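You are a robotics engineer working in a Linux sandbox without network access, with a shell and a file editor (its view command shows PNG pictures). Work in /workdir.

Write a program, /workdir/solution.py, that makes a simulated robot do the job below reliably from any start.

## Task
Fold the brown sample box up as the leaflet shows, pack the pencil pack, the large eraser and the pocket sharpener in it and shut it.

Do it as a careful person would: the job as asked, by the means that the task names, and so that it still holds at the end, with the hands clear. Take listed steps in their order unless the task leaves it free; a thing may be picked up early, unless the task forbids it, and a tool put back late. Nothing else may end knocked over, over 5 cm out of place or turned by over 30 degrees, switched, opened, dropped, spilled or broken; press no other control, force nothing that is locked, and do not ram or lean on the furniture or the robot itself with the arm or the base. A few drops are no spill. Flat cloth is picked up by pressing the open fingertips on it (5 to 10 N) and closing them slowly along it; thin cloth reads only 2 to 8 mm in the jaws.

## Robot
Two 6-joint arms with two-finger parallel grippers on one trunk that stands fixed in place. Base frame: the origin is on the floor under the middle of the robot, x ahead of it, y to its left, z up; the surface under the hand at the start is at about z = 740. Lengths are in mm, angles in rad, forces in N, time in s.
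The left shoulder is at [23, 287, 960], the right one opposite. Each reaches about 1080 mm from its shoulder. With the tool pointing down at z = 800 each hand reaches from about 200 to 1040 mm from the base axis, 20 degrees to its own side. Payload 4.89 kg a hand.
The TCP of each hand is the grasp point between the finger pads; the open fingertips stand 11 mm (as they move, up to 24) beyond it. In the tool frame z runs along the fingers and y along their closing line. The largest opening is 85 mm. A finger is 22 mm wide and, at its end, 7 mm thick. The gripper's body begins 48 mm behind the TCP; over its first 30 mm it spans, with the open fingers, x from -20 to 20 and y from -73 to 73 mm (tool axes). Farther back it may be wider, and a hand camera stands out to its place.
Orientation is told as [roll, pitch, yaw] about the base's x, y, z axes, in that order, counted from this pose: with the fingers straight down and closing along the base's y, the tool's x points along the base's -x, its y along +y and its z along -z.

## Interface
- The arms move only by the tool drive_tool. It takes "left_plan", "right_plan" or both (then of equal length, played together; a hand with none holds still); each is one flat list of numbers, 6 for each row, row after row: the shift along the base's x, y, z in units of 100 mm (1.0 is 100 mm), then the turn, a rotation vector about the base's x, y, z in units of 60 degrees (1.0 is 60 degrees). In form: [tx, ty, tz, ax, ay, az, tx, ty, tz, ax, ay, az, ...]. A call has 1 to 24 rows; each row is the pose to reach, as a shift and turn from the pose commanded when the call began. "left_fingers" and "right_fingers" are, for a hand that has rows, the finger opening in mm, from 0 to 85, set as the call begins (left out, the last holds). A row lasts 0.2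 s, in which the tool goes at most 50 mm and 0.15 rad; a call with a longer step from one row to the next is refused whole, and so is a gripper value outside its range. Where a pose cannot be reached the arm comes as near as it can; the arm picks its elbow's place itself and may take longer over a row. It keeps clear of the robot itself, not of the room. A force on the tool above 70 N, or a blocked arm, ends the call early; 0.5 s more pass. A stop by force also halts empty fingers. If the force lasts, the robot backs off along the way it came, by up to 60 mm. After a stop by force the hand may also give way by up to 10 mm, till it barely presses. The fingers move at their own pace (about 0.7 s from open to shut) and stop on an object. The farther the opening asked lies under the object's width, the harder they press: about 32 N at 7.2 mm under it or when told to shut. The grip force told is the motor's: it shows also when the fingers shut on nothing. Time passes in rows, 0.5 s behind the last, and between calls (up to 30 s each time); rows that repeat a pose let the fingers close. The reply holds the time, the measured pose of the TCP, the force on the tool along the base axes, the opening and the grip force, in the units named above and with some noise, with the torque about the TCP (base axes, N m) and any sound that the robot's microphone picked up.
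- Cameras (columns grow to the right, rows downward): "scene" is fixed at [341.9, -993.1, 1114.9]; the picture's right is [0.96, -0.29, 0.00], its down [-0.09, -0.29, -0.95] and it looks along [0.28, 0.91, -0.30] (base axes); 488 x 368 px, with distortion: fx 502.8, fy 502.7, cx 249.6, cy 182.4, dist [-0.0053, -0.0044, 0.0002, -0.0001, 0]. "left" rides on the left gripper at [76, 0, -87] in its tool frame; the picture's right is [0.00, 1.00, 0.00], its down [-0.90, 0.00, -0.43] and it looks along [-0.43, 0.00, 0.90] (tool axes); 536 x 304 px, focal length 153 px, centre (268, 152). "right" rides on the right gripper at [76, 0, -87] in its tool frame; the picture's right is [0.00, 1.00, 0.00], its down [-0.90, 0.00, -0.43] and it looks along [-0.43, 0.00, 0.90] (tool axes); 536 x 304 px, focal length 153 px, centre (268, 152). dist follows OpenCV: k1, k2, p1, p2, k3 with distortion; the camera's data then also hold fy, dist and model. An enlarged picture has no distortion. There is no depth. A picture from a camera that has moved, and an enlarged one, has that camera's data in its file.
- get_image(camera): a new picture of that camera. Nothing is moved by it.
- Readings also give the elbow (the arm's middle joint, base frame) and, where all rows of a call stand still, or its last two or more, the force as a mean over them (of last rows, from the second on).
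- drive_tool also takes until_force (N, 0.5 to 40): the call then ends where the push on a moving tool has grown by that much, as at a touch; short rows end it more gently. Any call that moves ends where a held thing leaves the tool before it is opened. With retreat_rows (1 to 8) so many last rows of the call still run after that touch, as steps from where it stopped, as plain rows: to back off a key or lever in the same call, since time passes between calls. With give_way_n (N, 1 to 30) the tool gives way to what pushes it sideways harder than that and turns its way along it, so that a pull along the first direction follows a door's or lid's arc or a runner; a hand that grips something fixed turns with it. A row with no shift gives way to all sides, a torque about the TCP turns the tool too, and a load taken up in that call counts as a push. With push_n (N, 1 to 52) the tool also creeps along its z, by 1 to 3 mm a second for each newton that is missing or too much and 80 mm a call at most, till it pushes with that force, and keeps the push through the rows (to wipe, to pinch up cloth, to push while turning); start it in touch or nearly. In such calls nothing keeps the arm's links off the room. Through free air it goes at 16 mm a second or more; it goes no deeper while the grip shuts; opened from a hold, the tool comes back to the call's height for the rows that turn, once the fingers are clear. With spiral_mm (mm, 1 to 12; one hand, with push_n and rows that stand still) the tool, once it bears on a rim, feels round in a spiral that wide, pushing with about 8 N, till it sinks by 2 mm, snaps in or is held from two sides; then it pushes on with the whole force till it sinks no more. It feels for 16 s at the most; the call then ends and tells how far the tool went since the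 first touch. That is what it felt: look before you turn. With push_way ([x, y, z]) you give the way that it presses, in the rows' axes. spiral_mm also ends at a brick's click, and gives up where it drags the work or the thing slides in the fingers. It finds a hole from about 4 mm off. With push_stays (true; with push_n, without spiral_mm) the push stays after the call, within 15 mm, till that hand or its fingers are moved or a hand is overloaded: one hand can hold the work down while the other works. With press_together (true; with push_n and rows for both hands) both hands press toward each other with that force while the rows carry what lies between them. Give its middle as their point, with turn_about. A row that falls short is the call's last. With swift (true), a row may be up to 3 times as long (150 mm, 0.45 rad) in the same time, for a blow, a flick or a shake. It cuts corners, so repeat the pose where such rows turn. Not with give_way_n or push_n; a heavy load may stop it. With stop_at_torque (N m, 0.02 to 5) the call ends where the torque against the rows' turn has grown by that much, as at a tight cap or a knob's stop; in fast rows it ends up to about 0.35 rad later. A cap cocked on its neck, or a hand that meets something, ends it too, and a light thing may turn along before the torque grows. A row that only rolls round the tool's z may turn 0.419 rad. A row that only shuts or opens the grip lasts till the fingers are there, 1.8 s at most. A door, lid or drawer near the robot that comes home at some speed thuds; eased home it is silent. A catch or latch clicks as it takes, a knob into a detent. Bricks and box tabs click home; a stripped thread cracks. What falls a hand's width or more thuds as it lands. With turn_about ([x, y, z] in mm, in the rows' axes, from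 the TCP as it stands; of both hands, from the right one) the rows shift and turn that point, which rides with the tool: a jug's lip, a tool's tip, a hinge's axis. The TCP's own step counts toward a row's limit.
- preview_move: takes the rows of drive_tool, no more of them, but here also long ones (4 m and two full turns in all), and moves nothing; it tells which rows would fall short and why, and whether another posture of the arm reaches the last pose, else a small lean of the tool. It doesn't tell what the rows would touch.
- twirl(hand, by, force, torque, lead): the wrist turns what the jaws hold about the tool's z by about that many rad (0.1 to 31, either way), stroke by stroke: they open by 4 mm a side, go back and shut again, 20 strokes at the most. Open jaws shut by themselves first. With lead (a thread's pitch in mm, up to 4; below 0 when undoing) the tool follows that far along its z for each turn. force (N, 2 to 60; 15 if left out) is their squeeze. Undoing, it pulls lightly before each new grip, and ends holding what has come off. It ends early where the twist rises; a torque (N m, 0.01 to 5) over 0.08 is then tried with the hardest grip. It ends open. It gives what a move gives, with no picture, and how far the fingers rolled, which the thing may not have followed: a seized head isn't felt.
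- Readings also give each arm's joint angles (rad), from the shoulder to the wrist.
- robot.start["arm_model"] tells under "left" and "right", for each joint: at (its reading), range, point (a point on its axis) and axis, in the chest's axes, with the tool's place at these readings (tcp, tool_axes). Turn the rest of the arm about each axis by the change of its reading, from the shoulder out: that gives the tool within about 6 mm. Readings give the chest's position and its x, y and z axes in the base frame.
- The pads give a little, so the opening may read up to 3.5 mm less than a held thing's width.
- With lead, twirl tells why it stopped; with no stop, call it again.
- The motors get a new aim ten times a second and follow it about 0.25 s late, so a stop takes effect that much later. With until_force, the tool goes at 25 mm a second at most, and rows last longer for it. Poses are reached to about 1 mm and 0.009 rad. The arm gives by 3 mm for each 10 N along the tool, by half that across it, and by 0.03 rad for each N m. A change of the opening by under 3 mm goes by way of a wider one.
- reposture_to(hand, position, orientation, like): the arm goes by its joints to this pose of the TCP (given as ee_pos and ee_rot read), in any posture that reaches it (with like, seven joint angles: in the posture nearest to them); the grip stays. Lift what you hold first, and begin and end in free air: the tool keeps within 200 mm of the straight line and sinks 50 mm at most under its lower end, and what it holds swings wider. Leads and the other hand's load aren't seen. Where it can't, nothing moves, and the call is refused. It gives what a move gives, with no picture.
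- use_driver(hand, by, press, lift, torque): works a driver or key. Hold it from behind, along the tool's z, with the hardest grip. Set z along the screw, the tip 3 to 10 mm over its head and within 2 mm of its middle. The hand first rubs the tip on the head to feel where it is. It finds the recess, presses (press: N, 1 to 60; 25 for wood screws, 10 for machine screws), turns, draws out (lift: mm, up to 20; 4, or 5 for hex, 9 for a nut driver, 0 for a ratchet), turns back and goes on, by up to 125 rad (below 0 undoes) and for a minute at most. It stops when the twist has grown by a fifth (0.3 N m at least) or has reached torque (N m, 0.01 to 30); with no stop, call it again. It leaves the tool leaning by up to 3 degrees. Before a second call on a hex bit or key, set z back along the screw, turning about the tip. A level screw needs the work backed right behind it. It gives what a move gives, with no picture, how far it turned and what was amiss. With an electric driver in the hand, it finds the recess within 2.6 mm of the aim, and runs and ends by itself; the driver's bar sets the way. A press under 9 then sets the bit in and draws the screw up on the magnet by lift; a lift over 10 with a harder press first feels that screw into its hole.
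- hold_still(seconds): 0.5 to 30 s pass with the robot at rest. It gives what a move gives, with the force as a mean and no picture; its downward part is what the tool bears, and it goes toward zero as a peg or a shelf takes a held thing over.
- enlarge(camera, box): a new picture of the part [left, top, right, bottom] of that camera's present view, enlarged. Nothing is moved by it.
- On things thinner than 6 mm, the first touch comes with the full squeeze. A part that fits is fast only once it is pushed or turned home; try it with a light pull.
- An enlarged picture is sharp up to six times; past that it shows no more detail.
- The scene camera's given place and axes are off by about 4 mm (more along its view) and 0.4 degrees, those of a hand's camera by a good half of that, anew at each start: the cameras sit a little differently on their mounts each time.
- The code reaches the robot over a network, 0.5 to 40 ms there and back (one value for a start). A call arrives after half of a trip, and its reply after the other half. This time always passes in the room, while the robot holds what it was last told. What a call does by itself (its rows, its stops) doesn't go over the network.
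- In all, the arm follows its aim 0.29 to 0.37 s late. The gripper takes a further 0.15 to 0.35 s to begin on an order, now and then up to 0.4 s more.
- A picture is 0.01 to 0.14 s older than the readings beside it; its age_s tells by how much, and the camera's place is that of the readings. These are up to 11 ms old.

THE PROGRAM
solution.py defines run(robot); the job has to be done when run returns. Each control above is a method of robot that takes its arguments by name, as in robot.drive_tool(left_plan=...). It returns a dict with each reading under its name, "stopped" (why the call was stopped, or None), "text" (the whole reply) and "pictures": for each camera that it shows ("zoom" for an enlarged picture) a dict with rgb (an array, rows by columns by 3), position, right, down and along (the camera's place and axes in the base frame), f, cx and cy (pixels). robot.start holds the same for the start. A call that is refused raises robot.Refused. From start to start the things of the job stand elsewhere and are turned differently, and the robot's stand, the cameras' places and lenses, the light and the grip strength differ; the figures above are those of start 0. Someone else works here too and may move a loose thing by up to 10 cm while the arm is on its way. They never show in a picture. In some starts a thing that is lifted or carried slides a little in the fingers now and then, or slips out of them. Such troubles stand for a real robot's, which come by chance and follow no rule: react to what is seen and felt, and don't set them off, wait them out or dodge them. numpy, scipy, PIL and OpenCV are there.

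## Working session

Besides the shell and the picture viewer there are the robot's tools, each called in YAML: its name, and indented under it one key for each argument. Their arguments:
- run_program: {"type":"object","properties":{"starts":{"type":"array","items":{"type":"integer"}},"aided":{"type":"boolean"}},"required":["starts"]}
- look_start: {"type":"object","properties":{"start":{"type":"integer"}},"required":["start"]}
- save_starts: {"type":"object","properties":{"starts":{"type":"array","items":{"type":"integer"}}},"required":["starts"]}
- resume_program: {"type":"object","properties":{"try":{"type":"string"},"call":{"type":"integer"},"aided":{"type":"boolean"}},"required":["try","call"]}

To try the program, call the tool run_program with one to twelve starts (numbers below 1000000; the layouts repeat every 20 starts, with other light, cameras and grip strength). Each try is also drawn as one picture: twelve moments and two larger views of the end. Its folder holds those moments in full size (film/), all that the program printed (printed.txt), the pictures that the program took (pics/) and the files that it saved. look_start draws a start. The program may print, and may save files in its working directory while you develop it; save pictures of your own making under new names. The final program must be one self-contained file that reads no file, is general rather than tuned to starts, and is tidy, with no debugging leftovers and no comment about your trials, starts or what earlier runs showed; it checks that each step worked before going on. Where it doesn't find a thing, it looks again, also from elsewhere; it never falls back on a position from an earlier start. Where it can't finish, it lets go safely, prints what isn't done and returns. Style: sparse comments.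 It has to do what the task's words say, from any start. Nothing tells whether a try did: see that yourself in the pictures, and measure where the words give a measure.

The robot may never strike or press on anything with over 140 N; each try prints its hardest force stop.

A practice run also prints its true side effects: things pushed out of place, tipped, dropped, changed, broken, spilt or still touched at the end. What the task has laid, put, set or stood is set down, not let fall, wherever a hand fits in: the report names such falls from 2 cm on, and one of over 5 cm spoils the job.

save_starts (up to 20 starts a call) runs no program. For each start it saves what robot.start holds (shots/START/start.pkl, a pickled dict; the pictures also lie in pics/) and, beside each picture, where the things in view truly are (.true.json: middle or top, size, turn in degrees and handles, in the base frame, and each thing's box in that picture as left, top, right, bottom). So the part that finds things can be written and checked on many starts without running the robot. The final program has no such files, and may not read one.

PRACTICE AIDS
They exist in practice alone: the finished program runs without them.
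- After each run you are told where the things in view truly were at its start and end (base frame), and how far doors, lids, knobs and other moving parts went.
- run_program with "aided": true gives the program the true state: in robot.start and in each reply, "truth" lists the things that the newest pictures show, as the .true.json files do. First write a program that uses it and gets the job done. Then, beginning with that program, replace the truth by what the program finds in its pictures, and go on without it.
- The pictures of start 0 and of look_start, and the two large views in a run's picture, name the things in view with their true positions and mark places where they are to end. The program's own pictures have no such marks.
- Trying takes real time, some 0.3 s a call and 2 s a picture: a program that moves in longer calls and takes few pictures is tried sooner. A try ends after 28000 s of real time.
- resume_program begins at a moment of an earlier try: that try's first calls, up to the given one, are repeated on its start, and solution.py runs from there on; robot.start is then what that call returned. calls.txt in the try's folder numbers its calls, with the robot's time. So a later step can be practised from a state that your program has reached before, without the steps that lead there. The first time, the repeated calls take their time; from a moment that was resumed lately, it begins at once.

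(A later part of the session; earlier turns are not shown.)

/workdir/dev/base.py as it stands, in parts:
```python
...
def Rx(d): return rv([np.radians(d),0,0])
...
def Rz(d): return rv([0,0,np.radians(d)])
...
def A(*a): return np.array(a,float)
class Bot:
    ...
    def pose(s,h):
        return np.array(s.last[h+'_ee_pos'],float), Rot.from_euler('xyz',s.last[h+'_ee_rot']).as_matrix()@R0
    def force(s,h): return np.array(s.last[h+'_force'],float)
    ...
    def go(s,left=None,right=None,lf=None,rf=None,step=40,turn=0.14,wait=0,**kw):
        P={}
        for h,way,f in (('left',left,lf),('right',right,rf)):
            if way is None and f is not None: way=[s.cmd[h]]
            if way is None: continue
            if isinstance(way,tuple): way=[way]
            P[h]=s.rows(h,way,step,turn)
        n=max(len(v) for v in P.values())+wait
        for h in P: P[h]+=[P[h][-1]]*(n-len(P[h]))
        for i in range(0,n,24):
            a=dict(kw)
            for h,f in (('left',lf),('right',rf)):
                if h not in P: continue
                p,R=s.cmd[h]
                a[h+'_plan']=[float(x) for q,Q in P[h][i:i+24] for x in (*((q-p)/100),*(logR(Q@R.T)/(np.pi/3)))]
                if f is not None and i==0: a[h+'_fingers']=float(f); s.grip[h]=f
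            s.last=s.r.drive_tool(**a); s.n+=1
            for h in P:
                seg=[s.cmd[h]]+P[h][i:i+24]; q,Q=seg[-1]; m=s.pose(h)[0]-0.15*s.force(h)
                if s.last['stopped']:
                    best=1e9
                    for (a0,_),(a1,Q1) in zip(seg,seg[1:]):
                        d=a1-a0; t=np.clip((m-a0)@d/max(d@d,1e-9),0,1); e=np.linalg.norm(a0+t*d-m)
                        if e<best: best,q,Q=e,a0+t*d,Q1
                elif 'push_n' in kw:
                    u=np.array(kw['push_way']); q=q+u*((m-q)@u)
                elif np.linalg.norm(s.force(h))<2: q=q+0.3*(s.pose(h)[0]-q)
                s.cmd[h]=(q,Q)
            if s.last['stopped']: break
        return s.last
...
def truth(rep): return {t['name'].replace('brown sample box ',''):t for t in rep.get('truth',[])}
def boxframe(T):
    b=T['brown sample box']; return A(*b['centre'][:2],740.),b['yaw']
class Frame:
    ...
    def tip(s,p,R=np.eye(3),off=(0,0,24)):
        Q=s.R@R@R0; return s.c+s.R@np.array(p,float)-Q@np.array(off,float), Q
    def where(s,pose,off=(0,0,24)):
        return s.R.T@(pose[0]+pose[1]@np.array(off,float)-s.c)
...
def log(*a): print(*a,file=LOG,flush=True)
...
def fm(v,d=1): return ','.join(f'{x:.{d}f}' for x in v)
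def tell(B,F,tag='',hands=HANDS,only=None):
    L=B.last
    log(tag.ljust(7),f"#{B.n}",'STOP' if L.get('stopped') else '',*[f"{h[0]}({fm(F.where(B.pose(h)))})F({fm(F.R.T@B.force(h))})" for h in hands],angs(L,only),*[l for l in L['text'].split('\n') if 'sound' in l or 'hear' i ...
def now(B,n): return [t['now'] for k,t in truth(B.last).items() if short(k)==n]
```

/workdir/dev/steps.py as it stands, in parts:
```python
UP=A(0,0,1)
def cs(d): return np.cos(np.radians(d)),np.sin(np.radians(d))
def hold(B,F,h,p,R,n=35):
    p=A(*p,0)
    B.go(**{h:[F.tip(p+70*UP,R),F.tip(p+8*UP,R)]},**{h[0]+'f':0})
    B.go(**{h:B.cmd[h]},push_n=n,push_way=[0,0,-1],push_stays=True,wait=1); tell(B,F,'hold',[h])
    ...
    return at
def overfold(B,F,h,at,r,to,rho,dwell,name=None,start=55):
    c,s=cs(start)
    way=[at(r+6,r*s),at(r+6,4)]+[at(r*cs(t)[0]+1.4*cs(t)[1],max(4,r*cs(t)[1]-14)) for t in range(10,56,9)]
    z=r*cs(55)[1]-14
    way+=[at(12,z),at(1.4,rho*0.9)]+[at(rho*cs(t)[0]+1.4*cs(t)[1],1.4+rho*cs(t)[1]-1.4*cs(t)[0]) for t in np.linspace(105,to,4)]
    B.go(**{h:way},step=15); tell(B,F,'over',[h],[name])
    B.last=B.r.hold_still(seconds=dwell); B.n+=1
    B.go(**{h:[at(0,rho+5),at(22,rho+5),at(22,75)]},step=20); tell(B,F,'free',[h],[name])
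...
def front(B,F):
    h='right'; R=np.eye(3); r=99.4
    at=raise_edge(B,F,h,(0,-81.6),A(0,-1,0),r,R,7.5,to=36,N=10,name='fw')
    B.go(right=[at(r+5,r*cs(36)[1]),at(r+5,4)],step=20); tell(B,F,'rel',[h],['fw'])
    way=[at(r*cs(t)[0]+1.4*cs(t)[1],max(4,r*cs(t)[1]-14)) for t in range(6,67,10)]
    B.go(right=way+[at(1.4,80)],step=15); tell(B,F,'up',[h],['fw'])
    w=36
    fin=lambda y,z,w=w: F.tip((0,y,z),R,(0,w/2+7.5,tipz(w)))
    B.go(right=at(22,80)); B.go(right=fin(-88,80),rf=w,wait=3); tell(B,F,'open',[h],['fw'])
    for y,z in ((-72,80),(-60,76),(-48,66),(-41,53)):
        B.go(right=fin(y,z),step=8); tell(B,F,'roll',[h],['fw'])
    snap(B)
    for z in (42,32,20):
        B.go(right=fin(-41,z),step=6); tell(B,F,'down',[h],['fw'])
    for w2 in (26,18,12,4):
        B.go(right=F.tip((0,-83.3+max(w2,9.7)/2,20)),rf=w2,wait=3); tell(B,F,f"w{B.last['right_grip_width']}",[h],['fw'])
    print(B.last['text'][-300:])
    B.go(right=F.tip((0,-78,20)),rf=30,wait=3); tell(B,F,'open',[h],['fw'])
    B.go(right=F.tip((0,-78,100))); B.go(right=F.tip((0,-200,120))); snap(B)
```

View /workdir/view/v.png

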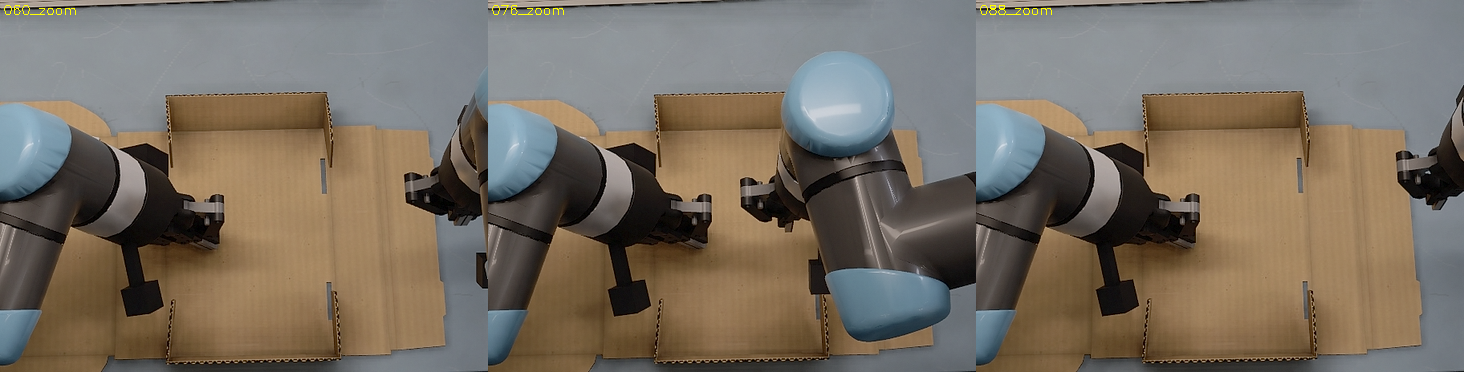

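```bash
cd /workdir && python3 - <<'E'
s=open('dev/steps.py').read()
a=s.index('def hold('); b=s.index('def overfold')
s=s[:a]+'''def press(B,h,u,N,k=5.5,most=2.5,tries=9,level=False):
    for i in range(tries):
        f=B.force(h); has=-f@u
        if i and abs(has-N)<0.15*N+0.5: return True
        p,Q=B.cmd[h]
        side=(f+has*u)*0.15 if level and has>4 else 0
        B.go(**{h:(p+u*np.clip((N-has)/k,-most,most)+side,Q)},wait=1)
    return False
def hold(B,F,h,p,R,n=30):
    p=A(*p,0)
    B.go(**{h:[F.tip(p+70*UP,R),F.tip(p+8*UP,R)]},**{h[0]+'f':0})
    press(B,h,-UP,n,k=3.3,most=6,level=True); tell(B,F,'hold',[h])
def unhold(B,F,h,z=70):
    p,R=B.cmd[h]; B.go(**{h:[(p+12*UP,R),(p+z*UP,R)]})
def raise_edge(B,F,h,hinge,out,r,R,half,to=55,N=15,name=None):
    at=lambda x,z: F.tip(A(*hinge,0)+out*(x+half)+z*UP,R)
    B.go(**{h:[at(r+5,70),at(r+5,4)]},**{h[0]+'f':0})
    B.go(**{h:[at(r+5,-0.5),at(r+1,-0.5)]},step=3)
    press(B,h,-F.R@out,N); tell(B,F,'edge',[h],[name])
    p,Q=B.cmd[h]; pre=N*0.13
    B.go(**{h:[(p+F.R@(out*((r-pre)*(cs(t)[0]-1))+UP*(r-pre)*cs(t)[1]),Q) for t in np.linspace(0,to,10)[1:]]}); tell(B,F,'arc',[h],[name])
    return at
'''+s[b:]
open('dev/steps.py','w').write(s)
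E
grep -n . runs/011_start5/calls.txt | sed -n '38,44p'
cat > dev/e7.py <<'E'
def run(robot):
    B=Bot(robot); T=truth(robot.start); c,yaw=boxframe(T); F=Frame(c,yaw)
    hold(B,F,'left',(0,35),Rx(-30),25)
    front(B,F)
E
cat dev/base.py dev/steps.py dev/e7.py > solution.py
```

```text
38:38 100.3 s drive_tool
39:39 101.4 s drive_tool
40:40 102.8 s drive_tool
41:41 104.6 s drive_tool
42:42 105.6 s drive_tool
43:43 105.6 s enlarge
44:44 106.8 s drive_tool
```

resume_program:
  try: "runs/011_start5"
  call: 40
  aided: true

```text
start 5: the program ran to its end; ended at 147 s after 36 calls; force stops 0; side effects: sample box is still touched; picture: runs/012_start5/film.png
truly, at the start (base frame, mm): brown sample box middle [582.0, -106.0, 741.0], turned -2.0 degrees; pencil pack middle [663.0, -465.0, 748.0], turned 130.0 degrees; brown sample box inside top [582.0, -104.0, 743.0], turned -2.0 degrees; large eraser middle [676.0, 293.0, 748.0], turned -175.0 degrees; pocket sharpener middle [885.0, 298.0, 749.0], turned 27.0 degrees; brown sample box lid flap middle [592.0, 196.0, 741.0], turned to 0.0 degrees (shut 90.0, open 0.0); brown sample box lid middle [588.0, 100.0, 741.0], turned to 0.0 degrees (shut 90.0, open 0.0); brown sample box right lid wing middle [716.0, 99.0, 741.0], turned to 0.0 degrees (shut 90.0, open 0.0); brown sample box back wall middle [585.0, 0.0, 741.0], turned to -0.0 degrees (shut 90.0, open 0.0); brown sample box left lid wing middle [461.0, 108.0, 741.0], turned to 0.0 degrees (shut 90.0, open 0.0); brown sample box inner wall middle [576.0, -266.0, 741.0], turned to -0.0 degrees (shut 90.0, open 0.0); brown sample box right back ear middle [723.0, -5.0, 741.0], turned to 0.0 degrees (shut 90.0, open 0.0);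 brown sample box right front ear middle [716.0, -218.0, 741.0], turned to -0.0 degrees (shut 90.0, open 0.0); brown sample box wall top middle [577.0, -239.0, 741.0], turned to -0.0 degrees (shut 90.0, open 0.0); brown sample box front wall middle [578.0, -211.0, 741.0], turned to -0.0 degrees (shut 90.0, open 0.0); brown sample box right side middle [720.0, -110.0, 741.0], turned to 0.0 degrees (shut 90.0, open 0.0)
truly, at the end (base frame, mm): brown sample box middle [585.0, -106.0, 741.0], turned -2.0 degrees; pencil pack middle [663.0, -465.0, 748.0], turned 130.0 degrees; brown sample box inside top [585.0, -104.0, 743.0], turned -2.0 degrees; large eraser middle [676.0, 293.0, 748.0], turned -175.0 degrees; pocket sharpener middle [885.0, 298.0, 749.0], turned 27.0 degrees; brown sample box back wall middle [588.0, 0.0, 741.0], turned to 0.1 degrees (shut 90.0, open 0.0); brown sample box left back ear middle [494.0, -28.0, 771.0], turned to 95.9 degrees (shut 90.0, open 0.0); brown sample box right back ear middle [688.0, -33.0, 775.0], turned to 94.8 degrees (shut 90.0, open 0.0); brown sample box left side middle [465.0, -103.0, 765.0], turned to 75.9 degrees (shut 90.0, open 0.0); brown sample box right side middle [710.0, -110.0, 763.0], turned to 63.2 degrees (shut 90.0, open 0.0); brown sample box inner wall middle [580.0, -266.0, 742.0], turned to -0.0 degrees (shut 90.0, open 0.0); brown sample box left front ear middle [491.0, -181.0, 772.0], turned to 91.4 degrees (shut 90.0, open 0.0); brown sample box front wall middle [582.0, -212.0, 741.0], turned to -0.0 degrees (shut 90.0, open 0.0); brown sample box wall top middle [581.0, -239.0, 742.0], turned to -0.0 degrees (shut 90.0, open 0.0); brown sample box lid middle [591.0, 100.0, 742.0], turned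 to -0.1 degrees (shut 90.0, open 0.0); brown sample box right front ear middle [681.0, -188.0, 776.0], turned to 88.3 degrees (shut 90.0, open 0.0)
truly, parts that move: brown sample box lid flap turns from 90 (shut) to 0 (open) degrees: 0 at the start, 0 to 0 on the way, 0 at the end; brown sample box lid turns from 90 (shut) to 0 (open) degrees: 0 at the start, -0.2 to 0 on the way, -0.1 at the end; brown sample box right lid wing turns from 90 (shut) to 0 (open) degrees: 0 at the start, 0 to 0 on the way, 0 at the end; brown sample box back wall turns from 90 (shut) to 0 (open) degrees: -0 at the start, -0 to 0.2 on the way, 0.1 at the end; brown sample box left lid wing turns from 90 (shut) to 0 (open) degrees: 0 at the start, 0 to 0 on the way, -0 at the end; brown sample box inner wall turns from 90 (shut) to 0 (open) degrees: -0 at the start, -0 to -0 on the way, -0 at the end; brown sample box right back ear turns from 90 (shut) to 0 (open) degrees: 0 at the start, -1.1 to 163.4 on the way, 94.8 at the end; brown sample box right front ear turns from 90 (shut) to 0 (open) degrees: -0 at the start, -0 to 88.4 on the way, 88.3 at the end
ht_grip_force: 0.1
right_joint angles: [0.19, 0.517, 0.0, 1.941, 2.456, 1.573, 0.227]
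right_elbow: [263.7, -377.8, 1331.5]
right joints allow a turn about the tool's z of: [2.793, -3.142]
chest position: [-0.5, 0.1, 960.1]
chest axes: [[1.0, 0.0, 0.0005], [0.0, 1.0, -0.0001], [-0.0005, 0.0001, 1.0]]
```

```bash
cd /workdir && dev/L | sed 's/lbe=.. //;s/rbe=.. //'; python3 dev/vw.py last 'pics/*zoom' 3 1 -2:
```

```text
hold    #4  l(-0.4,36.2,3.5)F(-1.3,0.9,21.9) B585,-106,741/-2/0 lfe=92 ls=76 rfe=88 rs=63
edge    #15  r(0.6,-176.7,2.8)F(0.4,-1.1,3.4) B585,-106,741/-2/0 fw=-0 lfe=92 ls=76 rfe=88 rs=63
arc     #16  r(-0.5,-157.0,58.4)F(-0.1,-0.5,-0.6) B585,-106,741/-2/0 fw=-0 lfe=92 ls=76 rfe=88 rs=63
rel     #17  r(0.1,-194.7,5.4)F(-0.1,0.6,-0.5) B585,-106,741/-2/0 fw=-0 lfe=92 ls=76 rfe=88 rs=63
up      #18  r(-1.0,-90.7,79.5)F(0.2,-0.2,0.4) B585,-106,741/-2/0 fw=-0 lfe=92 ls=76 rfe=88 rs=63
open    #20  r(-0.8,-113.8,79.6)F(-0.1,-0.2,-0.1) B585,-106,741/-2/0 fw=-0 lfe=92 ls=76 rfe=88 rs=63
roll    #21  r(-0.0,-97.8,80.2)F(0.5,-0.8,0.8) B585,-106,741/-2/0 fw=-0 lfe=92 ls=76 rfe=88 rs=63
roll    #22  r(0.7,-85.4,75.1)F(-0.1,-0.0,-0.6) B585,-106,741/-2/0 fw=-0 lfe=92 ls=76 rfe=88 rs=63
roll    #23  r(0.1,-73.5,64.5)F(0.3,1.1,-0.1) B585,-106,741/-2/0 fw=-0 lfe=92 ls=76 rfe=88 rs=63
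roll    #24  r(0.7,-66.3,52.7)F(0.3,1.1,0.8) B585,-106,741/-2/0 fw=-0 lfe=92 ls=76 rfe=88 rs=63
snap #25 B585,-106,741/-2/0 lfe=92 ls=76 rfe=88 rs=63
down    #26  r(0.1,-66.3,41.6)F(-0.2,-0.1,0.1) B585,-106,741/-2/0 fw=-0 lfe=92 ls=76 rfe=88 rs=63
down    #27  r(0.1,-67.2,31.2)F(0.1,-0.5,-1.2) B585,-106,741/-2/0 fw=-0 lfe=92 ls=76 rfe=88 rs=63
down    #28  r(-0.4,-66.2,19.8)F(0.6,-1.1,0.3) B585,-106,741/-2/0 fw=-0 lfe=92 ls=76 rfe=88 rs=63
w25.7   #29  r(-0.1,-70.4,20.3)F(0.2,0.2,0.8) B585,-106,741/-2/0 fw=-0 lfe=92 ls=76 rfe=88 rs=63
w18.0   #30  r(0.4,-74.7,20.6)F(-0.4,0.7,0.0) B585,-106,741/-2/0 fw=-0 lfe=92 ls=76 rfe=88 rs=63
w12.1   #31  r(0.2,-76.9,19.8)F(-0.2,0.3,-0.4) B585,-106,741/-2/0 fw=-0 lfe=92 ls=76 rfe=88 rs=63
w3.9    #32  r(0.5,-77.8,20.2)F(-0.4,0.5,0.9) B585,-106,741/-2/0 fw=-0 lfe=91 ls=76 rfe=88 rs=63
open    #33  r(0.3,-77.7,19.4)F(0.9,0.2,-0.3) B585,-106,741/-2/0 fw=-0 lfe=91 ls=76 rfe=88 rs=63
snap #36 B585,-106,741/-2/0 lfe=91 ls=76 rfe=88 rs=63
/workdir/runs/012_start5 2
```

View /workdir/view/v.png

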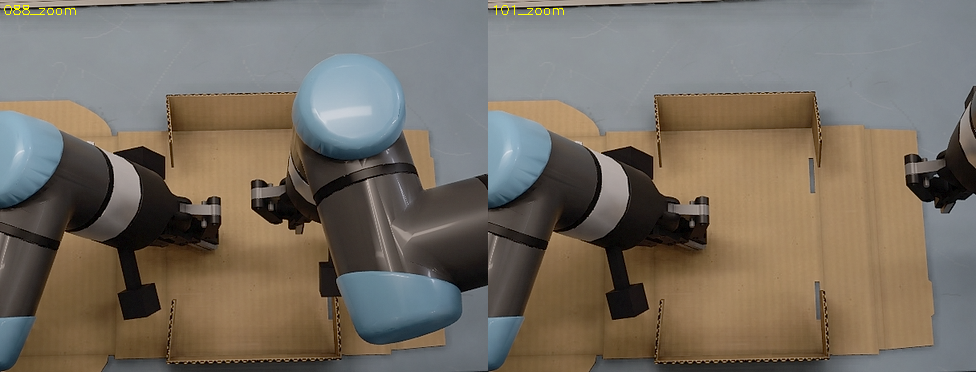

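```bash
cd /workdir && cat > dev/e8.py <<'E'
def run(robot):
    B=Bot(robot); T=truth(robot.start); c,yaw=boxframe(T); F=Frame(c,yaw); h='right'
    for R,half in ((np.eye(3),7.5),(Rz(90),11)):
        at=lambda x,z: F.tip(A(0,-81.6-x-half,z),R); r=99.4
        B.go(right=[at(r+5,30),at(r+5,3)],rf=0)
        press(B,h,-UP,3,k=3.3,most=1.5); log(fm(F.where(B.pose(h))),fm(F.where(B.cmd[h])),fm(B.force(h)))
        for i in range(9):
            p,Q=B.cmd[h]; B.go(right=(p+F.R@A(0,1 if i else 3,0),Q),wait=1); log('  ',fm(F.where(B.pose(h))),fm(F.where(B.cmd[h])),fm(B.force(h)),now(B,'fw'),now(B,'wt'),now(B,'iw'))
            if B.force(h)[1]<-14: break
        B.go(right=at(r+8,5))
E
cat dev/base.py dev/steps.py dev/e8.py > solution.py; sed -n '43,46p' runs/012_start5/calls.txt
```

```text
43 106.6 s drive_tool
44 107.6 s drive_tool
45 108.8 s drive_tool
46 110.2 s drive_tool
```

resume_program:
  try: "runs/012_start5"
  call: 44
  aided: true

```text
start 5: the program ran to its end; ended at 143 s after 32 calls; force stops 0; side effects: sample box is still touched; picture: runs/013_start5/film.png
truly, at the start (base frame, mm): brown sample box middle [582.0, -106.0, 741.0], turned -2.0 degrees; pencil pack middle [663.0, -465.0, 748.0], turned 130.0 degrees; brown sample box inside top [582.0, -104.0, 743.0], turned -2.0 degrees; large eraser middle [676.0, 293.0, 748.0], turned -175.0 degrees; pocket sharpener middle [885.0, 298.0, 749.0], turned 27.0 degrees; brown sample box lid flap middle [592.0, 196.0, 741.0], turned to 0.0 degrees (shut 90.0, open 0.0); brown sample box lid middle [588.0, 100.0, 741.0], turned to 0.0 degrees (shut 90.0, open 0.0); brown sample box right lid wing middle [716.0, 99.0, 741.0], turned to 0.0 degrees (shut 90.0, open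 0.0); brown sample box back wall middle [585.0, 0.0, 741.0], turned to -0.0 degrees (shut 90.0, open 0.0); brown sample box left lid wing middle [461.0, 108.0, 741.0], turned to 0.0 degrees (shut 90.0, open 0.0); brown sample box inner wall middle [576.0, -266.0, 741.0], turned to -0.0 degrees (shut 90.0, open 0.0); brown sample box right back ear middle [723.0, -5.0, 741.0], turned to 0.0 degrees (shut 90.0, open 0.0); brown sample box right front ear middle [716.0, -218.0, 741.0], turned to -0.0 degrees (shut 90.0, open 0.0); brown sample box wall top middle [577.0, -239.0, 741.0], turned to -0.0 degrees (shut 90.0, open 0.0); brown sample box front wall middle [578.0, -211.0, 741.0], turned to -0.0 degrees (shut 90.0, open 0.0); brown sample box right side middle [720.0, -110.0, 741.0], turned to 0.0 degrees (shut 90.0, open 0.0)
truly, at the end (base frame, mm): brown sample box middle [585.0, -105.0, 741.0], turned -2.0 degrees; pencil pack middle [663.0, -465.0, 748.0], turned 130.0 degrees; brown sample box inside top [585.0, -104.0, 743.0], turned -2.0 degrees; large eraser middle [676.0, 293.0, 748.0], turned -175.0 degrees; pocket sharpener middle [885.0, 298.0, 749.0], turned 27.0 degrees; brown sample box inner wall middle [580.0, -265.0, 742.0], turned to -0.0 degrees (shut 90.0, open 0.0); brown sample box back wall middle [588.0, 0.0, 741.0], turned to 0.1 degrees (shut 90.0, open 0.0); brown sample box wall top middle [581.0, -238.0, 742.0], turned to -0.0 degrees (shut 90.0, open 0.0); brown sample box left back ear middle [493.0, -27.0, 771.0], turned to 95.9 degrees (shut 90.0, open 0.0); brown sample box front wall middle [582.0, -211.0, 742.0], turned to 0.2 degrees (shut 90.0, open 0.0); brown sample box right back ear middle [688.0, -32.0, 775.0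], turned to 94.8 degrees (shut 90.0, open 0.0); brown sample box left side middle [465.0, -102.0, 765.0], turned to 76.0 degrees (shut 90.0, open 0.0); brown sample box right side middle [710.0, -109.0, 763.0], turned to 63.2 degrees (shut 90.0, open 0.0); brown sample box left front ear middle [491.0, -180.0, 772.0], turned to 91.5 degrees (shut 90.0, open 0.0); brown sample box right front ear middle [681.0, -187.0, 776.0], turned to 88.3 degrees (shut 90.0, open 0.0); brown sample box lid middle [591.0, 101.0, 742.0], turned to -0.1 degrees (shut 90.0, open 0.0)
truly, parts that move: brown sample box lid flap turns from 90 (shut) to 0 (open) degrees: 0 at the start, 0 to 0 on the way, 0 at the end; brown sample box lid turns from 90 (shut) to 0 (open) degrees: 0 at the start, -0.1 to 0 on the way, -0.1 at the end; brown sample box right lid wing turns from 90 (shut) to 0 (open) degrees: 0 at the start, 0 to 0 on the way, 0 at the end; brown sample box back wall turns from 90 (shut) to 0 (open) degrees: -0 at the start, -0 to 0.1 on the way, 0.1 at the end; brown sample box left lid wing turns from 90 (shut) to 0 (open) degrees: 0 at the start, 0 to 0 on the way, -0 at the end; brown sample box inner wall turns from 90 (shut) to 0 (open) degrees: -0 at the start, -0 to -0 on the way, -0 at the end; brown sample box right back ear turns from 90 (shut) to 0 (open) degrees: 0 at the start, 0 to 94.8 on the way, 94.8 at the end; brown sample box right front ear turns from 90 (shut) to 0 (open) degrees: -0 at the start, -0 to 88.3 on the way, 88.3 at the end
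```

```bash
cd /workdir && dev/L
```

```text
0.2,-194.4,0.0 -0.0,-193.6,-1.5 0.7,-0.5,2.1
   0.1,-192.3,-0.2 -0.0,-190.6,-1.5 -0.5,-3.1,5.6 [0.0] [-0.0] [-0.0]
   0.2,-190.8,-0.2 -0.0,-189.6,-1.5 0.0,-1.5,2.7 [0.0] [-0.0] [-0.0]
   -0.4,-189.3,-0.1 -0.0,-188.6,-1.5 -0.5,-1.7,3.2 [0.0] [-0.0] [-0.0]
   -0.5,-188.3,-0.1 -0.0,-187.6,-1.5 -0.5,-3.8,5.1 [0.0] [-0.0] [-0.0]
   -0.3,-188.2,-0.1 -0.0,-186.6,-1.5 -3.0,-4.6,7.4 [0.0] [-0.0] [-0.0]
   -0.4,-188.1,-0.1 -0.0,-185.6,-1.5 0.3,-5.6,4.1 [0.0] [-0.0] [-0.0]
   -0.3,-187.8,-0.1 -0.0,-184.6,-1.5 -0.8,-8.2,5.2 [-0.0] [-0.0] [-0.0]
   -0.3,-187.5,-0.1 -0.0,-183.6,-1.5 -0.5,-10.4,6.1 [-0.0] [-0.0] [-0.0]
   -0.3,-187.1,-0.1 -0.0,-182.6,-1.5 2.1,-11.9,4.7 [-0.0] [-0.0] [-0.0]
0.1,-197.7,-0.3 -0.3,-197.2,-1.3 0.5,-1.2,3.6
   -0.2,-195.0,-0.2 -0.3,-194.2,-1.3 -1.8,-3.5,3.6 [0.2] [-0.0] [-0.0]
   -0.3,-193.7,0.0 -0.3,-193.2,-1.3 -0.5,-2.4,5.0 [0.2] [-0.0] [-0.0]
   -0.4,-193.4,0.0 -0.3,-192.2,-1.3 -0.4,-3.2,5.4 [0.2] [-0.0] [-0.0]
   -0.3,-193.0,0.1 -0.3,-191.2,-1.3 -2.0,-6.3,5.0 [0.2] [-0.0] [-0.0]
   -0.4,-193.0,0.1 -0.3,-190.2,-1.3 -0.5,-8.9,5.8 [0.2] [-0.0] [-0.0]
   -0.2,-192.8,0.1 -0.3,-189.2,-1.3 -3.1,-11.0,5.9 [0.2] [-0.0] [-0.0]
   -0.2,-192.7,0.1 -0.3,-188.2,-1.3 -1.3,-13.1,7.8 [0.2] [-0.0] [-0.0]
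   -0.2,-192.6,0.1 -0.3,-187.2,-1.3 -1.5,-14.1,8.2 [0.2] [-0.0] [-0.0]
```

```bash
cd /workdir && python3 - <<'E'
s=open('dev/steps.py').read()
a=s.index('def raise_edge('); b=s.index('def overfold')
s=s[:a]+'''def raise_edge(B,F,h,hinge,out,r,R,half,to=55,N=15,name=None):
    at=lambda x,z: F.tip(A(*hinge,0)+out*(x+half)+z*UP,R)
    B.go(**{h:[at(r+5,70),at(r+5,5),at(r+5,2),at(r+5,-1)]},**{h[0]+'f':0},wait=1)
    for i in range(3):
        z=F.where(B.pose(h))[2]
        if -0.6<z<0.35: break
        p,Q=B.cmd[h]; B.go(**{h:(p-UP*(z+0.3 if z>0 else z),Q)},wait=1)
    tell(B,F,'table',[h],[name])
    p,Q=B.cmd[h]; u=-F.R@out; B.go(**{h:(p+u*6,Q)},step=2,wait=1)
    press(B,h,u,N,k=4.5); tell(B,F,'edge',[h],[name])
    p,Q=B.cmd[h]; pre=N*0.13
    B.go(**{h:[(p+F.R@(out*((r-pre)*(cs(t)[0]-1))+UP*(r-pre)*cs(t)[1]),Q) for t in np.linspace(0,to,10)[1:]]}); tell(B,F,'arc',[h],[name])
    if np.linalg.norm(B.force(h))<2: raise RuntimeError('slipped')
    return at
'''+s[b:]
s=s.replace("    print(B.last['text'][-300:])\n","").replace("to=36,N=10","to=36,N=12")
open('dev/steps.py','w').write(s)
s=open('dev/base.py').read()
s=s.replace("if 'sound' in l or 'hear' in l or 'click' in l","if not l.startswith(('left','right','time','chest','stopped'))")
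s=s.replace("elif np.linalg.norm(s.force(h))<2:","elif np.linalg.norm(s.force(h))<1.5 and s.pose(h)[0][2]>775:")
open('dev/base.py','w').write(s)
E
cat > dev/e7.py <<'E'
def run(robot):
    B=Bot(robot); T=truth(robot.start); c,yaw=boxframe(T); F=Frame(c,yaw)
    front(B,F)
E
cat dev/base.py dev/steps.py dev/e7.py > solution.py
```

```text
(no output)
```

resume_program:
  try: "runs/012_start5"
  call: 44
  aided: true

```text
start 5: the program crashed; ended at 118 s after 8 calls; force stops 0; side effects: sample box is still touched; picture: runs/014_start5/film.png
truly, at the start (base frame, mm): brown sample box middle [582.0, -106.0, 741.0], turned -2.0 degrees; pencil pack middle [663.0, -465.0, 748.0], turned 130.0 degrees; brown sample box inside top [582.0, -104.0, 743.0], turned -2.0 degrees; large eraser middle [676.0, 293.0, 748.0], turned -175.0 degrees; pocket sharpener middle [885.0, 298.0, 749.0], turned 27.0 degrees; brown sample box lid flap middle [592.0, 196.0, 741.0], turned to 0.0 degrees (shut 90.0, open 0.0); brown sample box lid middle [588.0, 100.0, 741.0], turned to 0.0 degrees (shut 90.0, open 0.0); brown sample box right lid wing middle [716.0, 99.0, 741.0], turned to 0.0 degrees (shut 90.0, open 0.0); brown sample box back wall middle [585.0, 0.0, 741.0], turned to -0.0 degrees (shut 90.0, open 0.0); brown sample box left lid wing middle [461.0, 108.0, 741.0], turned to 0.0 degrees (shut 90.0, open 0.0); brown sample box inner wall middle [576.0, -266.0, 741.0], turned to -0.0 degrees (shut 90.0, open 0.0); brown sample box right back ear middle [723.0, -5.0, 741.0], turned to 0.0 degrees (shut 90.0, open 0.0); brown sample box right front ear middle [716.0, -218.0, 741.0], turned to -0.0 degrees (shut 90.0, open 0.0); brown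 sample box wall top middle [577.0, -239.0, 741.0], turned to -0.0 degrees (shut 90.0, open 0.0); brown sample box front wall middle [578.0, -211.0, 741.0], turned to -0.0 degrees (shut 90.0, open 0.0); brown sample box right side middle [720.0, -110.0, 741.0], turned to 0.0 degrees (shut 90.0, open 0.0)
truly, at the end (base frame, mm): brown sample box middle [585.0, -105.0, 741.0], turned -2.0 degrees; pencil pack middle [663.0, -465.0, 748.0], turned 130.0 degrees; brown sample box inside top [585.0, -103.0, 743.0], turned -2.0 degrees; large eraser middle [676.0, 293.0, 748.0], turned -175.0 degrees; pocket sharpener middle [885.0, 298.0, 749.0], turned 27.0 degrees; brown sample box back wall middle [588.0, 1.0, 741.0], turned to 0.1 degrees (shut 90.0, open 0.0); brown sample box inner wall middle [580.0, -265.0, 742.0], turned to -0.2 degrees (shut 90.0, open 0.0); brown sample box wall top middle [581.0, -238.0, 742.0], turned to -0.5 degrees (shut 90.0, open 0.0); brown sample box left back ear middle [493.0, -27.0, 771.0], turned to 96.0 degrees (shut 90.0, open 0.0); brown sample box front wall middle [582.0, -211.0, 742.0], turned to 0.7 degrees (shut 90.0, open 0.0); brown sample box right back ear middle [688.0, -32.0, 775.0], turned to 94.8 degrees (shut 90.0, open 0.0); brown sample box left side middle [465.0, -102.0, 765.0], turned to 76.0 degrees (shut 90.0, open 0.0); brown sample box left front ear middle [491.0, -180.0, 772.0], turned to 91.5 degrees (shut 90.0, open 0.0); brown sample box right side middle [710.0, -108.0, 763.0], turned to 63.2 degrees (shut 90.0, open 0.0); brown sample box right front ear middle [681.0, -187.0, 776.0], turned to 88.3 degrees (shut 90.0, open 0.0); brown sample box lid middle [591.0, 101.0, 742.0], turned to -0.1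 degrees (shut 90.0, open 0.0)
truly, parts that move: brown sample box lid flap turns from 90 (shut) to 0 (open) degrees: 0 at the start, 0 to 0 on the way, 0 at the end; brown sample box lid turns from 90 (shut) to 0 (open) degrees: 0 at the start, -0.1 to 0 on the way, -0.1 at the end; brown sample box right lid wing turns from 90 (shut) to 0 (open) degrees: 0 at the start, 0 to 0 on the way, 0 at the end; brown sample box back wall turns from 90 (shut) to 0 (open) degrees: -0 at the start, -0 to 0.1 on the way, 0.1 at the end; brown sample box left lid wing turns from 90 (shut) to 0 (open) degrees: 0 at the start, 0 to 0 on the way, -0 at the end; brown sample box inner wall turns from 90 (shut) to 0 (open) degrees: -0 at the start, -0.2 to -0 on the way, -0.2 at the end; brown sample box right back ear turns from 90 (shut) to 0 (open) degrees: 0 at the start, 0 to 94.8 on the way, 94.8 at the end; brown sample box right front ear turns from 90 (shut) to 0 (open) degrees: -0 at the start, -0 to 88.3 on the way, 88.3 at the end
Traceback (most recent call last):
  File "solution.py", line 154, in run
    front(B,F)
    ~~~~~^^^^^
  File "solution.py", line 136, in front
    at=raise_edge(B,F,h,(0,-81.6),A(0,-1,0),r,R,7.5,to=36,N=12,name='fw')
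  File "solution.py", line 109, in raise_edge
    if np.linalg.norm(B.force(h))<2: raise RuntimeError('slipped')
                                     ^^^^^^^^^^^^^^^^^^^^^^^^^^^^^
RuntimeError: slipped
```

```bash
cd /workdir && dev/L | sed 's/lbe=.. //;s/rbe=.. //'; python3 dev/vw.py last 'pics/*zoom' 3 1 -2:
```

```text
table   #2  r(-0.1,-192.7,0.0)F(0.1,0.5,0.8) B585,-106,741/-2/0 fw=0 lfe=92 ls=76 rfe=88 rs=63
edge    #7  r(-0.2,-186.5,0.0)F(0.3,-11.6,0.1) B585,-105,741/-2/0 fw=0 lfe=92 ls=76 rfe=88 rs=63
arc     #8  r(-0.7,-163.6,57.6)F(-0.2,-1.0,-0.1) B585,-105,741/-2/0 fw=1 lfe=92 ls=76 rfe=88 rs=63
/workdir/runs/014_start5 0Traceback (most recent call last):
  File "/workdir/dev/vw.py", line 28, in <module>
    print(run,len(fs)); sheet(fs,'/workdir/view/v.png',cols,sc)
                        ~~~~~^^^^^^^^^^^^^^^^^^^^^^^^^^^^^^^^^^
  File "/workdir/dev/vw.py", line 19, in sheet
    w=max(a.shape[1] for a in ims); h=max(a.shape[0] for a in ims)
ValueError: max() iterable argument is empty
```

View /workdir/view/v.png

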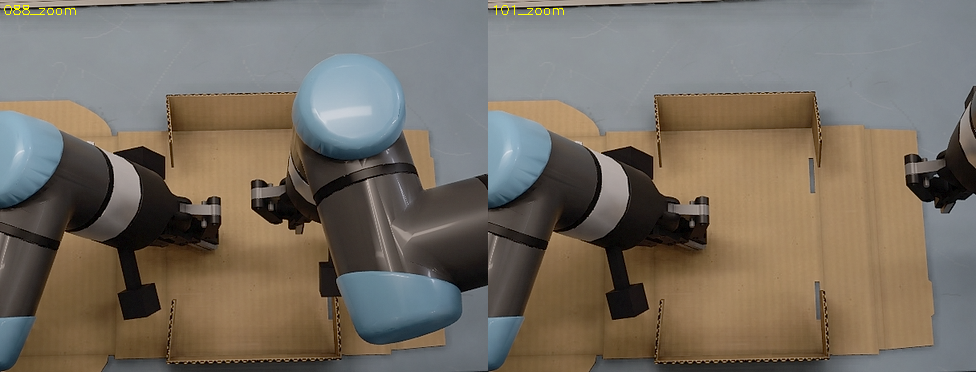

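```bash
cd /workdir && cat > dev/e8.py <<'E'
def run(robot):
    B=Bot(robot); T=truth(robot.start); c,yaw=boxframe(T); F=Frame(c,yaw); h='right'
    for R,half,N in ((np.eye(3),7.5,12),(Rz(90),11,12)):
        at=lambda x,z: F.tip(A(0,-81.6-x-half,z),R); r=99.4
        B.go(right=[at(r+5,30),at(r+5,3)],rf=0)
        press(B,h,-UP,3,k=3.3,most=2); u=F.R@A(0,1,0)
        p,Q=B.cmd[h]; B.go(**{h:(p+u*7,Q)},step=2,wait=1)
        press(B,h,u,N,k=3.5,most=3); p,Q=B.cmd[h]; pre=1.5
        for t in (0,2,4,6,9,12,15,19,24):
            B.go(right=(p+u*(r-pre)*(1-cs(t)[0])+UP*(r-pre)*cs(t)[1],Q),step=2.5); log(t,fm(F.where(B.pose(h))),fm(B.force(h)),now(B,'fw'),now(B,'wt'),now(B,'iw'))
            if B.force(h)[1]>-2: break
        B.go(right=at(r+8,40))
E
cat dev/base.py dev/steps.py dev/e8.py > solution.py
```

```text
(no output)
```

resume_program:
  try: "runs/012_start5"
  call: 44
  aided: true

```text
start 5: the program ran to its end; ended at 152 s after 39 calls; force stops 0; side effects: sample box is still touched; picture: runs/015_start5/film.png
truly, at the start (base frame, mm): brown sample box middle [582.0, -106.0, 741.0], turned -2.0 degrees; pencil pack middle [663.0, -465.0, 748.0], turned 130.0 degrees; brown sample box inside top [582.0, -104.0, 743.0], turned -2.0 degrees; large eraser middle [676.0, 293.0, 748.0], turned -175.0 degrees; pocket sharpener middle [885.0, 298.0, 749.0], turned 27.0 degrees; brown sample box lid flap middle [592.0, 196.0, 741.0], turned to 0.0 degrees (shut 90.0, open 0.0); brown sample box lid middle [588.0, 100.0, 741.0], turned to 0.0 degrees (shut 90.0, open 0.0); brown sample box right lid wing middle [716.0, 99.0, 741.0], turned to 0.0 degrees (shut 90.0, open 0.0); brown sample box back wall middle [585.0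, 0.0, 741.0], turned to -0.0 degrees (shut 90.0, open 0.0); brown sample box left lid wing middle [461.0, 108.0, 741.0], turned to 0.0 degrees (shut 90.0, open 0.0); brown sample box inner wall middle [576.0, -266.0, 741.0], turned to -0.0 degrees (shut 90.0, open 0.0); brown sample box right back ear middle [723.0, -5.0, 741.0], turned to 0.0 degrees (shut 90.0, open 0.0); brown sample box right front ear middle [716.0, -218.0, 741.0], turned to -0.0 degrees (shut 90.0, open 0.0); brown sample box wall top middle [577.0, -239.0, 741.0], turned to -0.0 degrees (shut 90.0, open 0.0); brown sample box front wall middle [578.0, -211.0, 741.0], turned to -0.0 degrees (shut 90.0, open 0.0); brown sample box right side middle [720.0, -110.0, 741.0], turned to 0.0 degrees (shut 90.0, open 0.0)
truly, at the end (base frame, mm): brown sample box middle [585.0, -104.0, 741.0], turned -2.0 degrees; pencil pack middle [663.0, -465.0, 748.0], turned 130.0 degrees; brown sample box inside top [585.0, -102.0, 743.0], turned -2.0 degrees; large eraser middle [676.0, 293.0, 748.0], turned -175.0 degrees; pocket sharpener middle [885.0, 298.0, 749.0], turned 27.0 degrees; brown sample box back wall middle [588.0, 2.0, 742.0], turned to 0.2 degrees (shut 90.0, open 0.0); brown sample box inner wall middle [579.0, -264.0, 742.0], turned to -0.2 degrees (shut 90.0, open 0.0); brown sample box wall top middle [580.0, -237.0, 742.0], turned to -0.3 degrees (shut 90.0, open 0.0); brown sample box left back ear middle [494.0, -26.0, 771.0], turned to 95.9 degrees (shut 90.0, open 0.0); brown sample box right back ear middle [688.0, -32.0, 775.0], turned to 94.8 degrees (shut 90.0, open 0.0); brown sample box front wall middle [581.0, -210.0, 742.0], turned to 0.2 degrees (shut 90.0, open 0.0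); brown sample box left side middle [465.0, -100.0, 765.0], turned to 75.9 degrees (shut 90.0, open 0.0); brown sample box right side middle [710.0, -108.0, 763.0], turned to 63.2 degrees (shut 90.0, open 0.0); brown sample box left front ear middle [491.0, -178.0, 772.0], turned to 91.4 degrees (shut 90.0, open 0.0); brown sample box lid middle [592.0, 102.0, 742.0], turned to -0.2 degrees (shut 90.0, open 0.0); brown sample box right front ear middle [681.0, -187.0, 776.0], turned to 88.2 degrees (shut 90.0, open 0.0)
truly, parts that move: brown sample box lid flap turns from 90 (shut) to 0 (open) degrees: 0 at the start, 0 to 0 on the way, 0 at the end; brown sample box lid turns from 90 (shut) to 0 (open) degrees: 0 at the start, -0.2 to 0 on the way, -0.2 at the end; brown sample box right lid wing turns from 90 (shut) to 0 (open) degrees: 0 at the start, 0 to 0 on the way, 0 at the end; brown sample box back wall turns from 90 (shut) to 0 (open) degrees: -0 at the start, -0 to 0.2 on the way, 0.2 at the end; brown sample box left lid wing turns from 90 (shut) to 0 (open) degrees: 0 at the start, 0 to 0 on the way, -0 at the end; brown sample box inner wall turns from 90 (shut) to 0 (open) degrees: -0 at the start, -0.2 to 11 on the way, -0.2 at the end; brown sample box right back ear turns from 90 (shut) to 0 (open) degrees: 0 at the start, 0 to 94.8 on the way, 94.8 at the end; brown sample box right front ear turns from 90 (shut) to 0 (open) degrees: -0 at the start, -0 to 88.3 on the way, 88.2 at the end
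```

```bash
cd /workdir && dev/L
```

```text
0 0.0,-187.2,-0.2 0.2,-10.5,2.9 [-0.0] [-0.0] [-0.0]
2 -0.1,-186.7,1.9 0.8,-10.4,-0.4 [0.8] [0.4] [0.3]
4 -0.2,-186.2,4.8 1.4,-10.5,0.2 [1.5] [1.5] [1.3]
6 -0.4,-185.7,8.3 1.3,-11.7,0.5 [2.4] [2.6] [2.4]
9 -0.2,-185.0,13.6 1.4,-8.4,0.5 [4.2] [3.8] [3.4]
12 -0.4,-184.1,18.8 1.0,-7.3,0.9 [6.1] [5.1] [4.6]
15 -0.5,-182.6,23.5 -0.1,-8.5,0.4 [7.5] [6.7] [6.1]
19 -0.5,-180.3,30.6 0.2,-8.3,1.8 [9.8] [8.8] [8.0]
24 -0.4,-177.0,38.2 0.4,-7.2,0.5 [12.7] [10.7] [9.7]
0 -0.1,-192.2,-0.2 -0.3,-11.3,5.3 [0.2] [0.1] [0.2]
2 -0.2,-192.1,2.0 0.4,-12.2,-0.7 [1.3] [0.1] [0.2]
4 -0.4,-191.6,5.0 0.4,-10.5,-0.1 [2.6] [0.8] [0.4]
6 -0.4,-191.1,8.4 1.3,-10.8,0.1 [3.4] [2.1] [1.7]
9 -0.5,-190.7,13.2 1.2,-10.8,1.0 [4.7] [3.5] [3.0]
12 -0.6,-189.5,18.4 -1.4,-12.6,2.0 [5.5] [5.7] [5.1]
15 -0.5,-187.9,23.4 1.3,-11.3,1.4 [6.7] [7.8] [7.1]
19 -0.4,-185.9,30.4 0.7,-11.0,1.5 [8.9] [9.8] [9.0]
24 -0.4,-181.8,38.8 1.6,-9.7,1.9 [12.1] [12.1] [11.0]
```

```bash
cd /workdir && python3 - <<'E'
s=open('dev/steps.py').read()
s=s.replace("to=55,N=15,name=None):","to=55,N=15,name=None,curl=0,dwell=0):")
s=s.replace("""    B.go(**{h:[(p+F.R@(out*((r-pre)*(cs(t)[0]-1))+UP*(r-pre)*cs(t)[1]),Q) for t in np.linspace(0,to,10)[1:]]}); tell""",
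"""    rr=lambda t: r-pre-curl*(t/to)**2
    B.go(**{h:[(p+F.R@(out*(rr(t)*cs(t)[0]-rr(0))+UP*rr(t)*cs(t)[1]),Q) for t in np.linspace(0,to,10)[1:]]},wait=dwell); tell""")
a=s.index("    at=raise_edge(B,F,h,(0,-81.6)"); b=s.index("    w=36")
s=s[:a]+'''    at=raise_edge(B,F,h,(0,-81.6),A(0,-1,0),r,R,7,to=28,N=13,name='fw',curl=4,dwell=12)
    B.go(right=[at(r+5,r*cs(28)[1]),at(r+5,2)],step=20); tell(B,F,'rel',[h],['fw'])
    for t in (10,20,30,40,50,60,70):
        B.go(right=at((r-2)*cs(t)[0],max(2,r*cs(t)[1]-18)),step=6); tell(B,F,f'up{t}',[h],['fw'])
    B.go(right=at(1.4,78),step=15); tell(B,F,'up',[h],['fw'])
'''+s[b:]
open('dev/steps.py','w').write(s)
E
cat dev/base.py dev/steps.py dev/e7.py > solution.py
```

```text
(no output)
```

resume_program:
  try: "runs/012_start5"
  call: 44
  aided: true

```text
start 5: the program ran to its end; ended at 152 s after 35 calls; force stops 0; side effects: sample box is still touched; picture: runs/016_start5/film.png
truly, at the start (base frame, mm): brown sample box middle [582.0, -106.0, 741.0], turned -2.0 degrees; pencil pack middle [663.0, -465.0, 748.0], turned 130.0 degrees; brown sample box inside top [582.0, -104.0, 743.0], turned -2.0 degrees; large eraser middle [676.0, 293.0, 748.0], turned -175.0 degrees; pocket sharpener middle [885.0, 298.0, 749.0], turned 27.0 degrees; brown sample box lid flap middle [592.0, 196.0, 741.0], turned to 0.0 degrees (shut 90.0, open 0.0); brown sample box lid middle [588.0, 100.0, 741.0], turned to 0.0 degrees (shut 90.0, open 0.0); brown sample box right lid wing middle [716.0, 99.0, 741.0], turned to 0.0 degrees (shut 90.0, open 0.0); brown sample box back wall middle [585.0, 0.0, 741.0], turned to -0.0 degrees (shut 90.0, open 0.0); brown sample box left lid wing middle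 [461.0, 108.0, 741.0], turned to 0.0 degrees (shut 90.0, open 0.0); brown sample box inner wall middle [576.0, -266.0, 741.0], turned to -0.0 degrees (shut 90.0, open 0.0); brown sample box right back ear middle [723.0, -5.0, 741.0], turned to 0.0 degrees (shut 90.0, open 0.0); brown sample box right front ear middle [716.0, -218.0, 741.0], turned to -0.0 degrees (shut 90.0, open 0.0); brown sample box wall top middle [577.0, -239.0, 741.0], turned to -0.0 degrees (shut 90.0, open 0.0); brown sample box front wall middle [578.0, -211.0, 741.0], turned to -0.0 degrees (shut 90.0, open 0.0); brown sample box right side middle [720.0, -110.0, 741.0], turned to 0.0 degrees (shut 90.0, open 0.0)
truly, at the end (base frame, mm): brown sample box middle [585.0, -105.0, 741.0], turned -2.0 degrees; pencil pack middle [663.0, -465.0, 748.0], turned 130.0 degrees; brown sample box inside top [585.0, -103.0, 743.0], turned -2.0 degrees; large eraser middle [676.0, 293.0, 748.0], turned -175.0 degrees; pocket sharpener middle [885.0, 298.0, 749.0], turned 27.0 degrees; brown sample box back wall middle [588.0, 1.0, 742.0], turned to 0.2 degrees (shut 90.0, open 0.0); brown sample box left back ear middle [494.0, -27.0, 771.0], turned to 95.9 degrees (shut 90.0, open 0.0); brown sample box right back ear middle [688.0, -32.0, 775.0], turned to 94.8 degrees (shut 90.0, open 0.0); brown sample box left side middle [465.0, -101.0, 765.0], turned to 75.9 degrees (shut 90.0, open 0.0); brown sample box right side middle [710.0, -108.0, 763.0], turned to 63.2 degrees (shut 90.0, open 0.0); brown sample box inner wall middle [581.0, -265.0, 744.0], turned to -1.4 degrees (shut 90.0, open 0.0); brown sample box left front ear middle [492.0, -180.0, 772.0], turned to 91.4 degrees (shut 90.0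, open 0.0); brown sample box front wall middle [582.0, -211.0, 741.0], turned to -0.0 degrees (shut 90.0, open 0.0); brown sample box wall top middle [581.0, -238.0, 742.0], turned to 6.1 degrees (shut 90.0, open 0.0); brown sample box lid middle [591.0, 101.0, 742.0], turned to -0.2 degrees (shut 90.0, open 0.0); brown sample box right front ear middle [682.0, -187.0, 776.0], turned to 88.2 degrees (shut 90.0, open 0.0)
truly, parts that move: brown sample box lid flap turns from 90 (shut) to 0 (open) degrees: 0 at the start, 0 to 0 on the way, 0 at the end; brown sample box lid turns from 90 (shut) to 0 (open) degrees: 0 at the start, -0.2 to 0 on the way, -0.2 at the end; brown sample box right lid wing turns from 90 (shut) to 0 (open) degrees: 0 at the start, 0 to 0 on the way, 0 at the end; brown sample box back wall turns from 90 (shut) to 0 (open) degrees: -0 at the start, -0 to 0.2 on the way, 0.2 at the end; brown sample box left lid wing turns from 90 (shut) to 0 (open) degrees: 0 at the start, 0 to 0 on the way, -0 at the end; brown sample box inner wall turns from 90 (shut) to 0 (open) degrees: -0 at the start, -1.5 to 14.5 on the way, -1.4 at the end; brown sample box right back ear turns from 90 (shut) to 0 (open) degrees: 0 at the start, 0 to 94.8 on the way, 94.8 at the end; brown sample box right front ear turns from 90 (shut) to 0 (open) degrees: -0 at the start, -0 to 88.3 on the way, 88.2 at the end
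```

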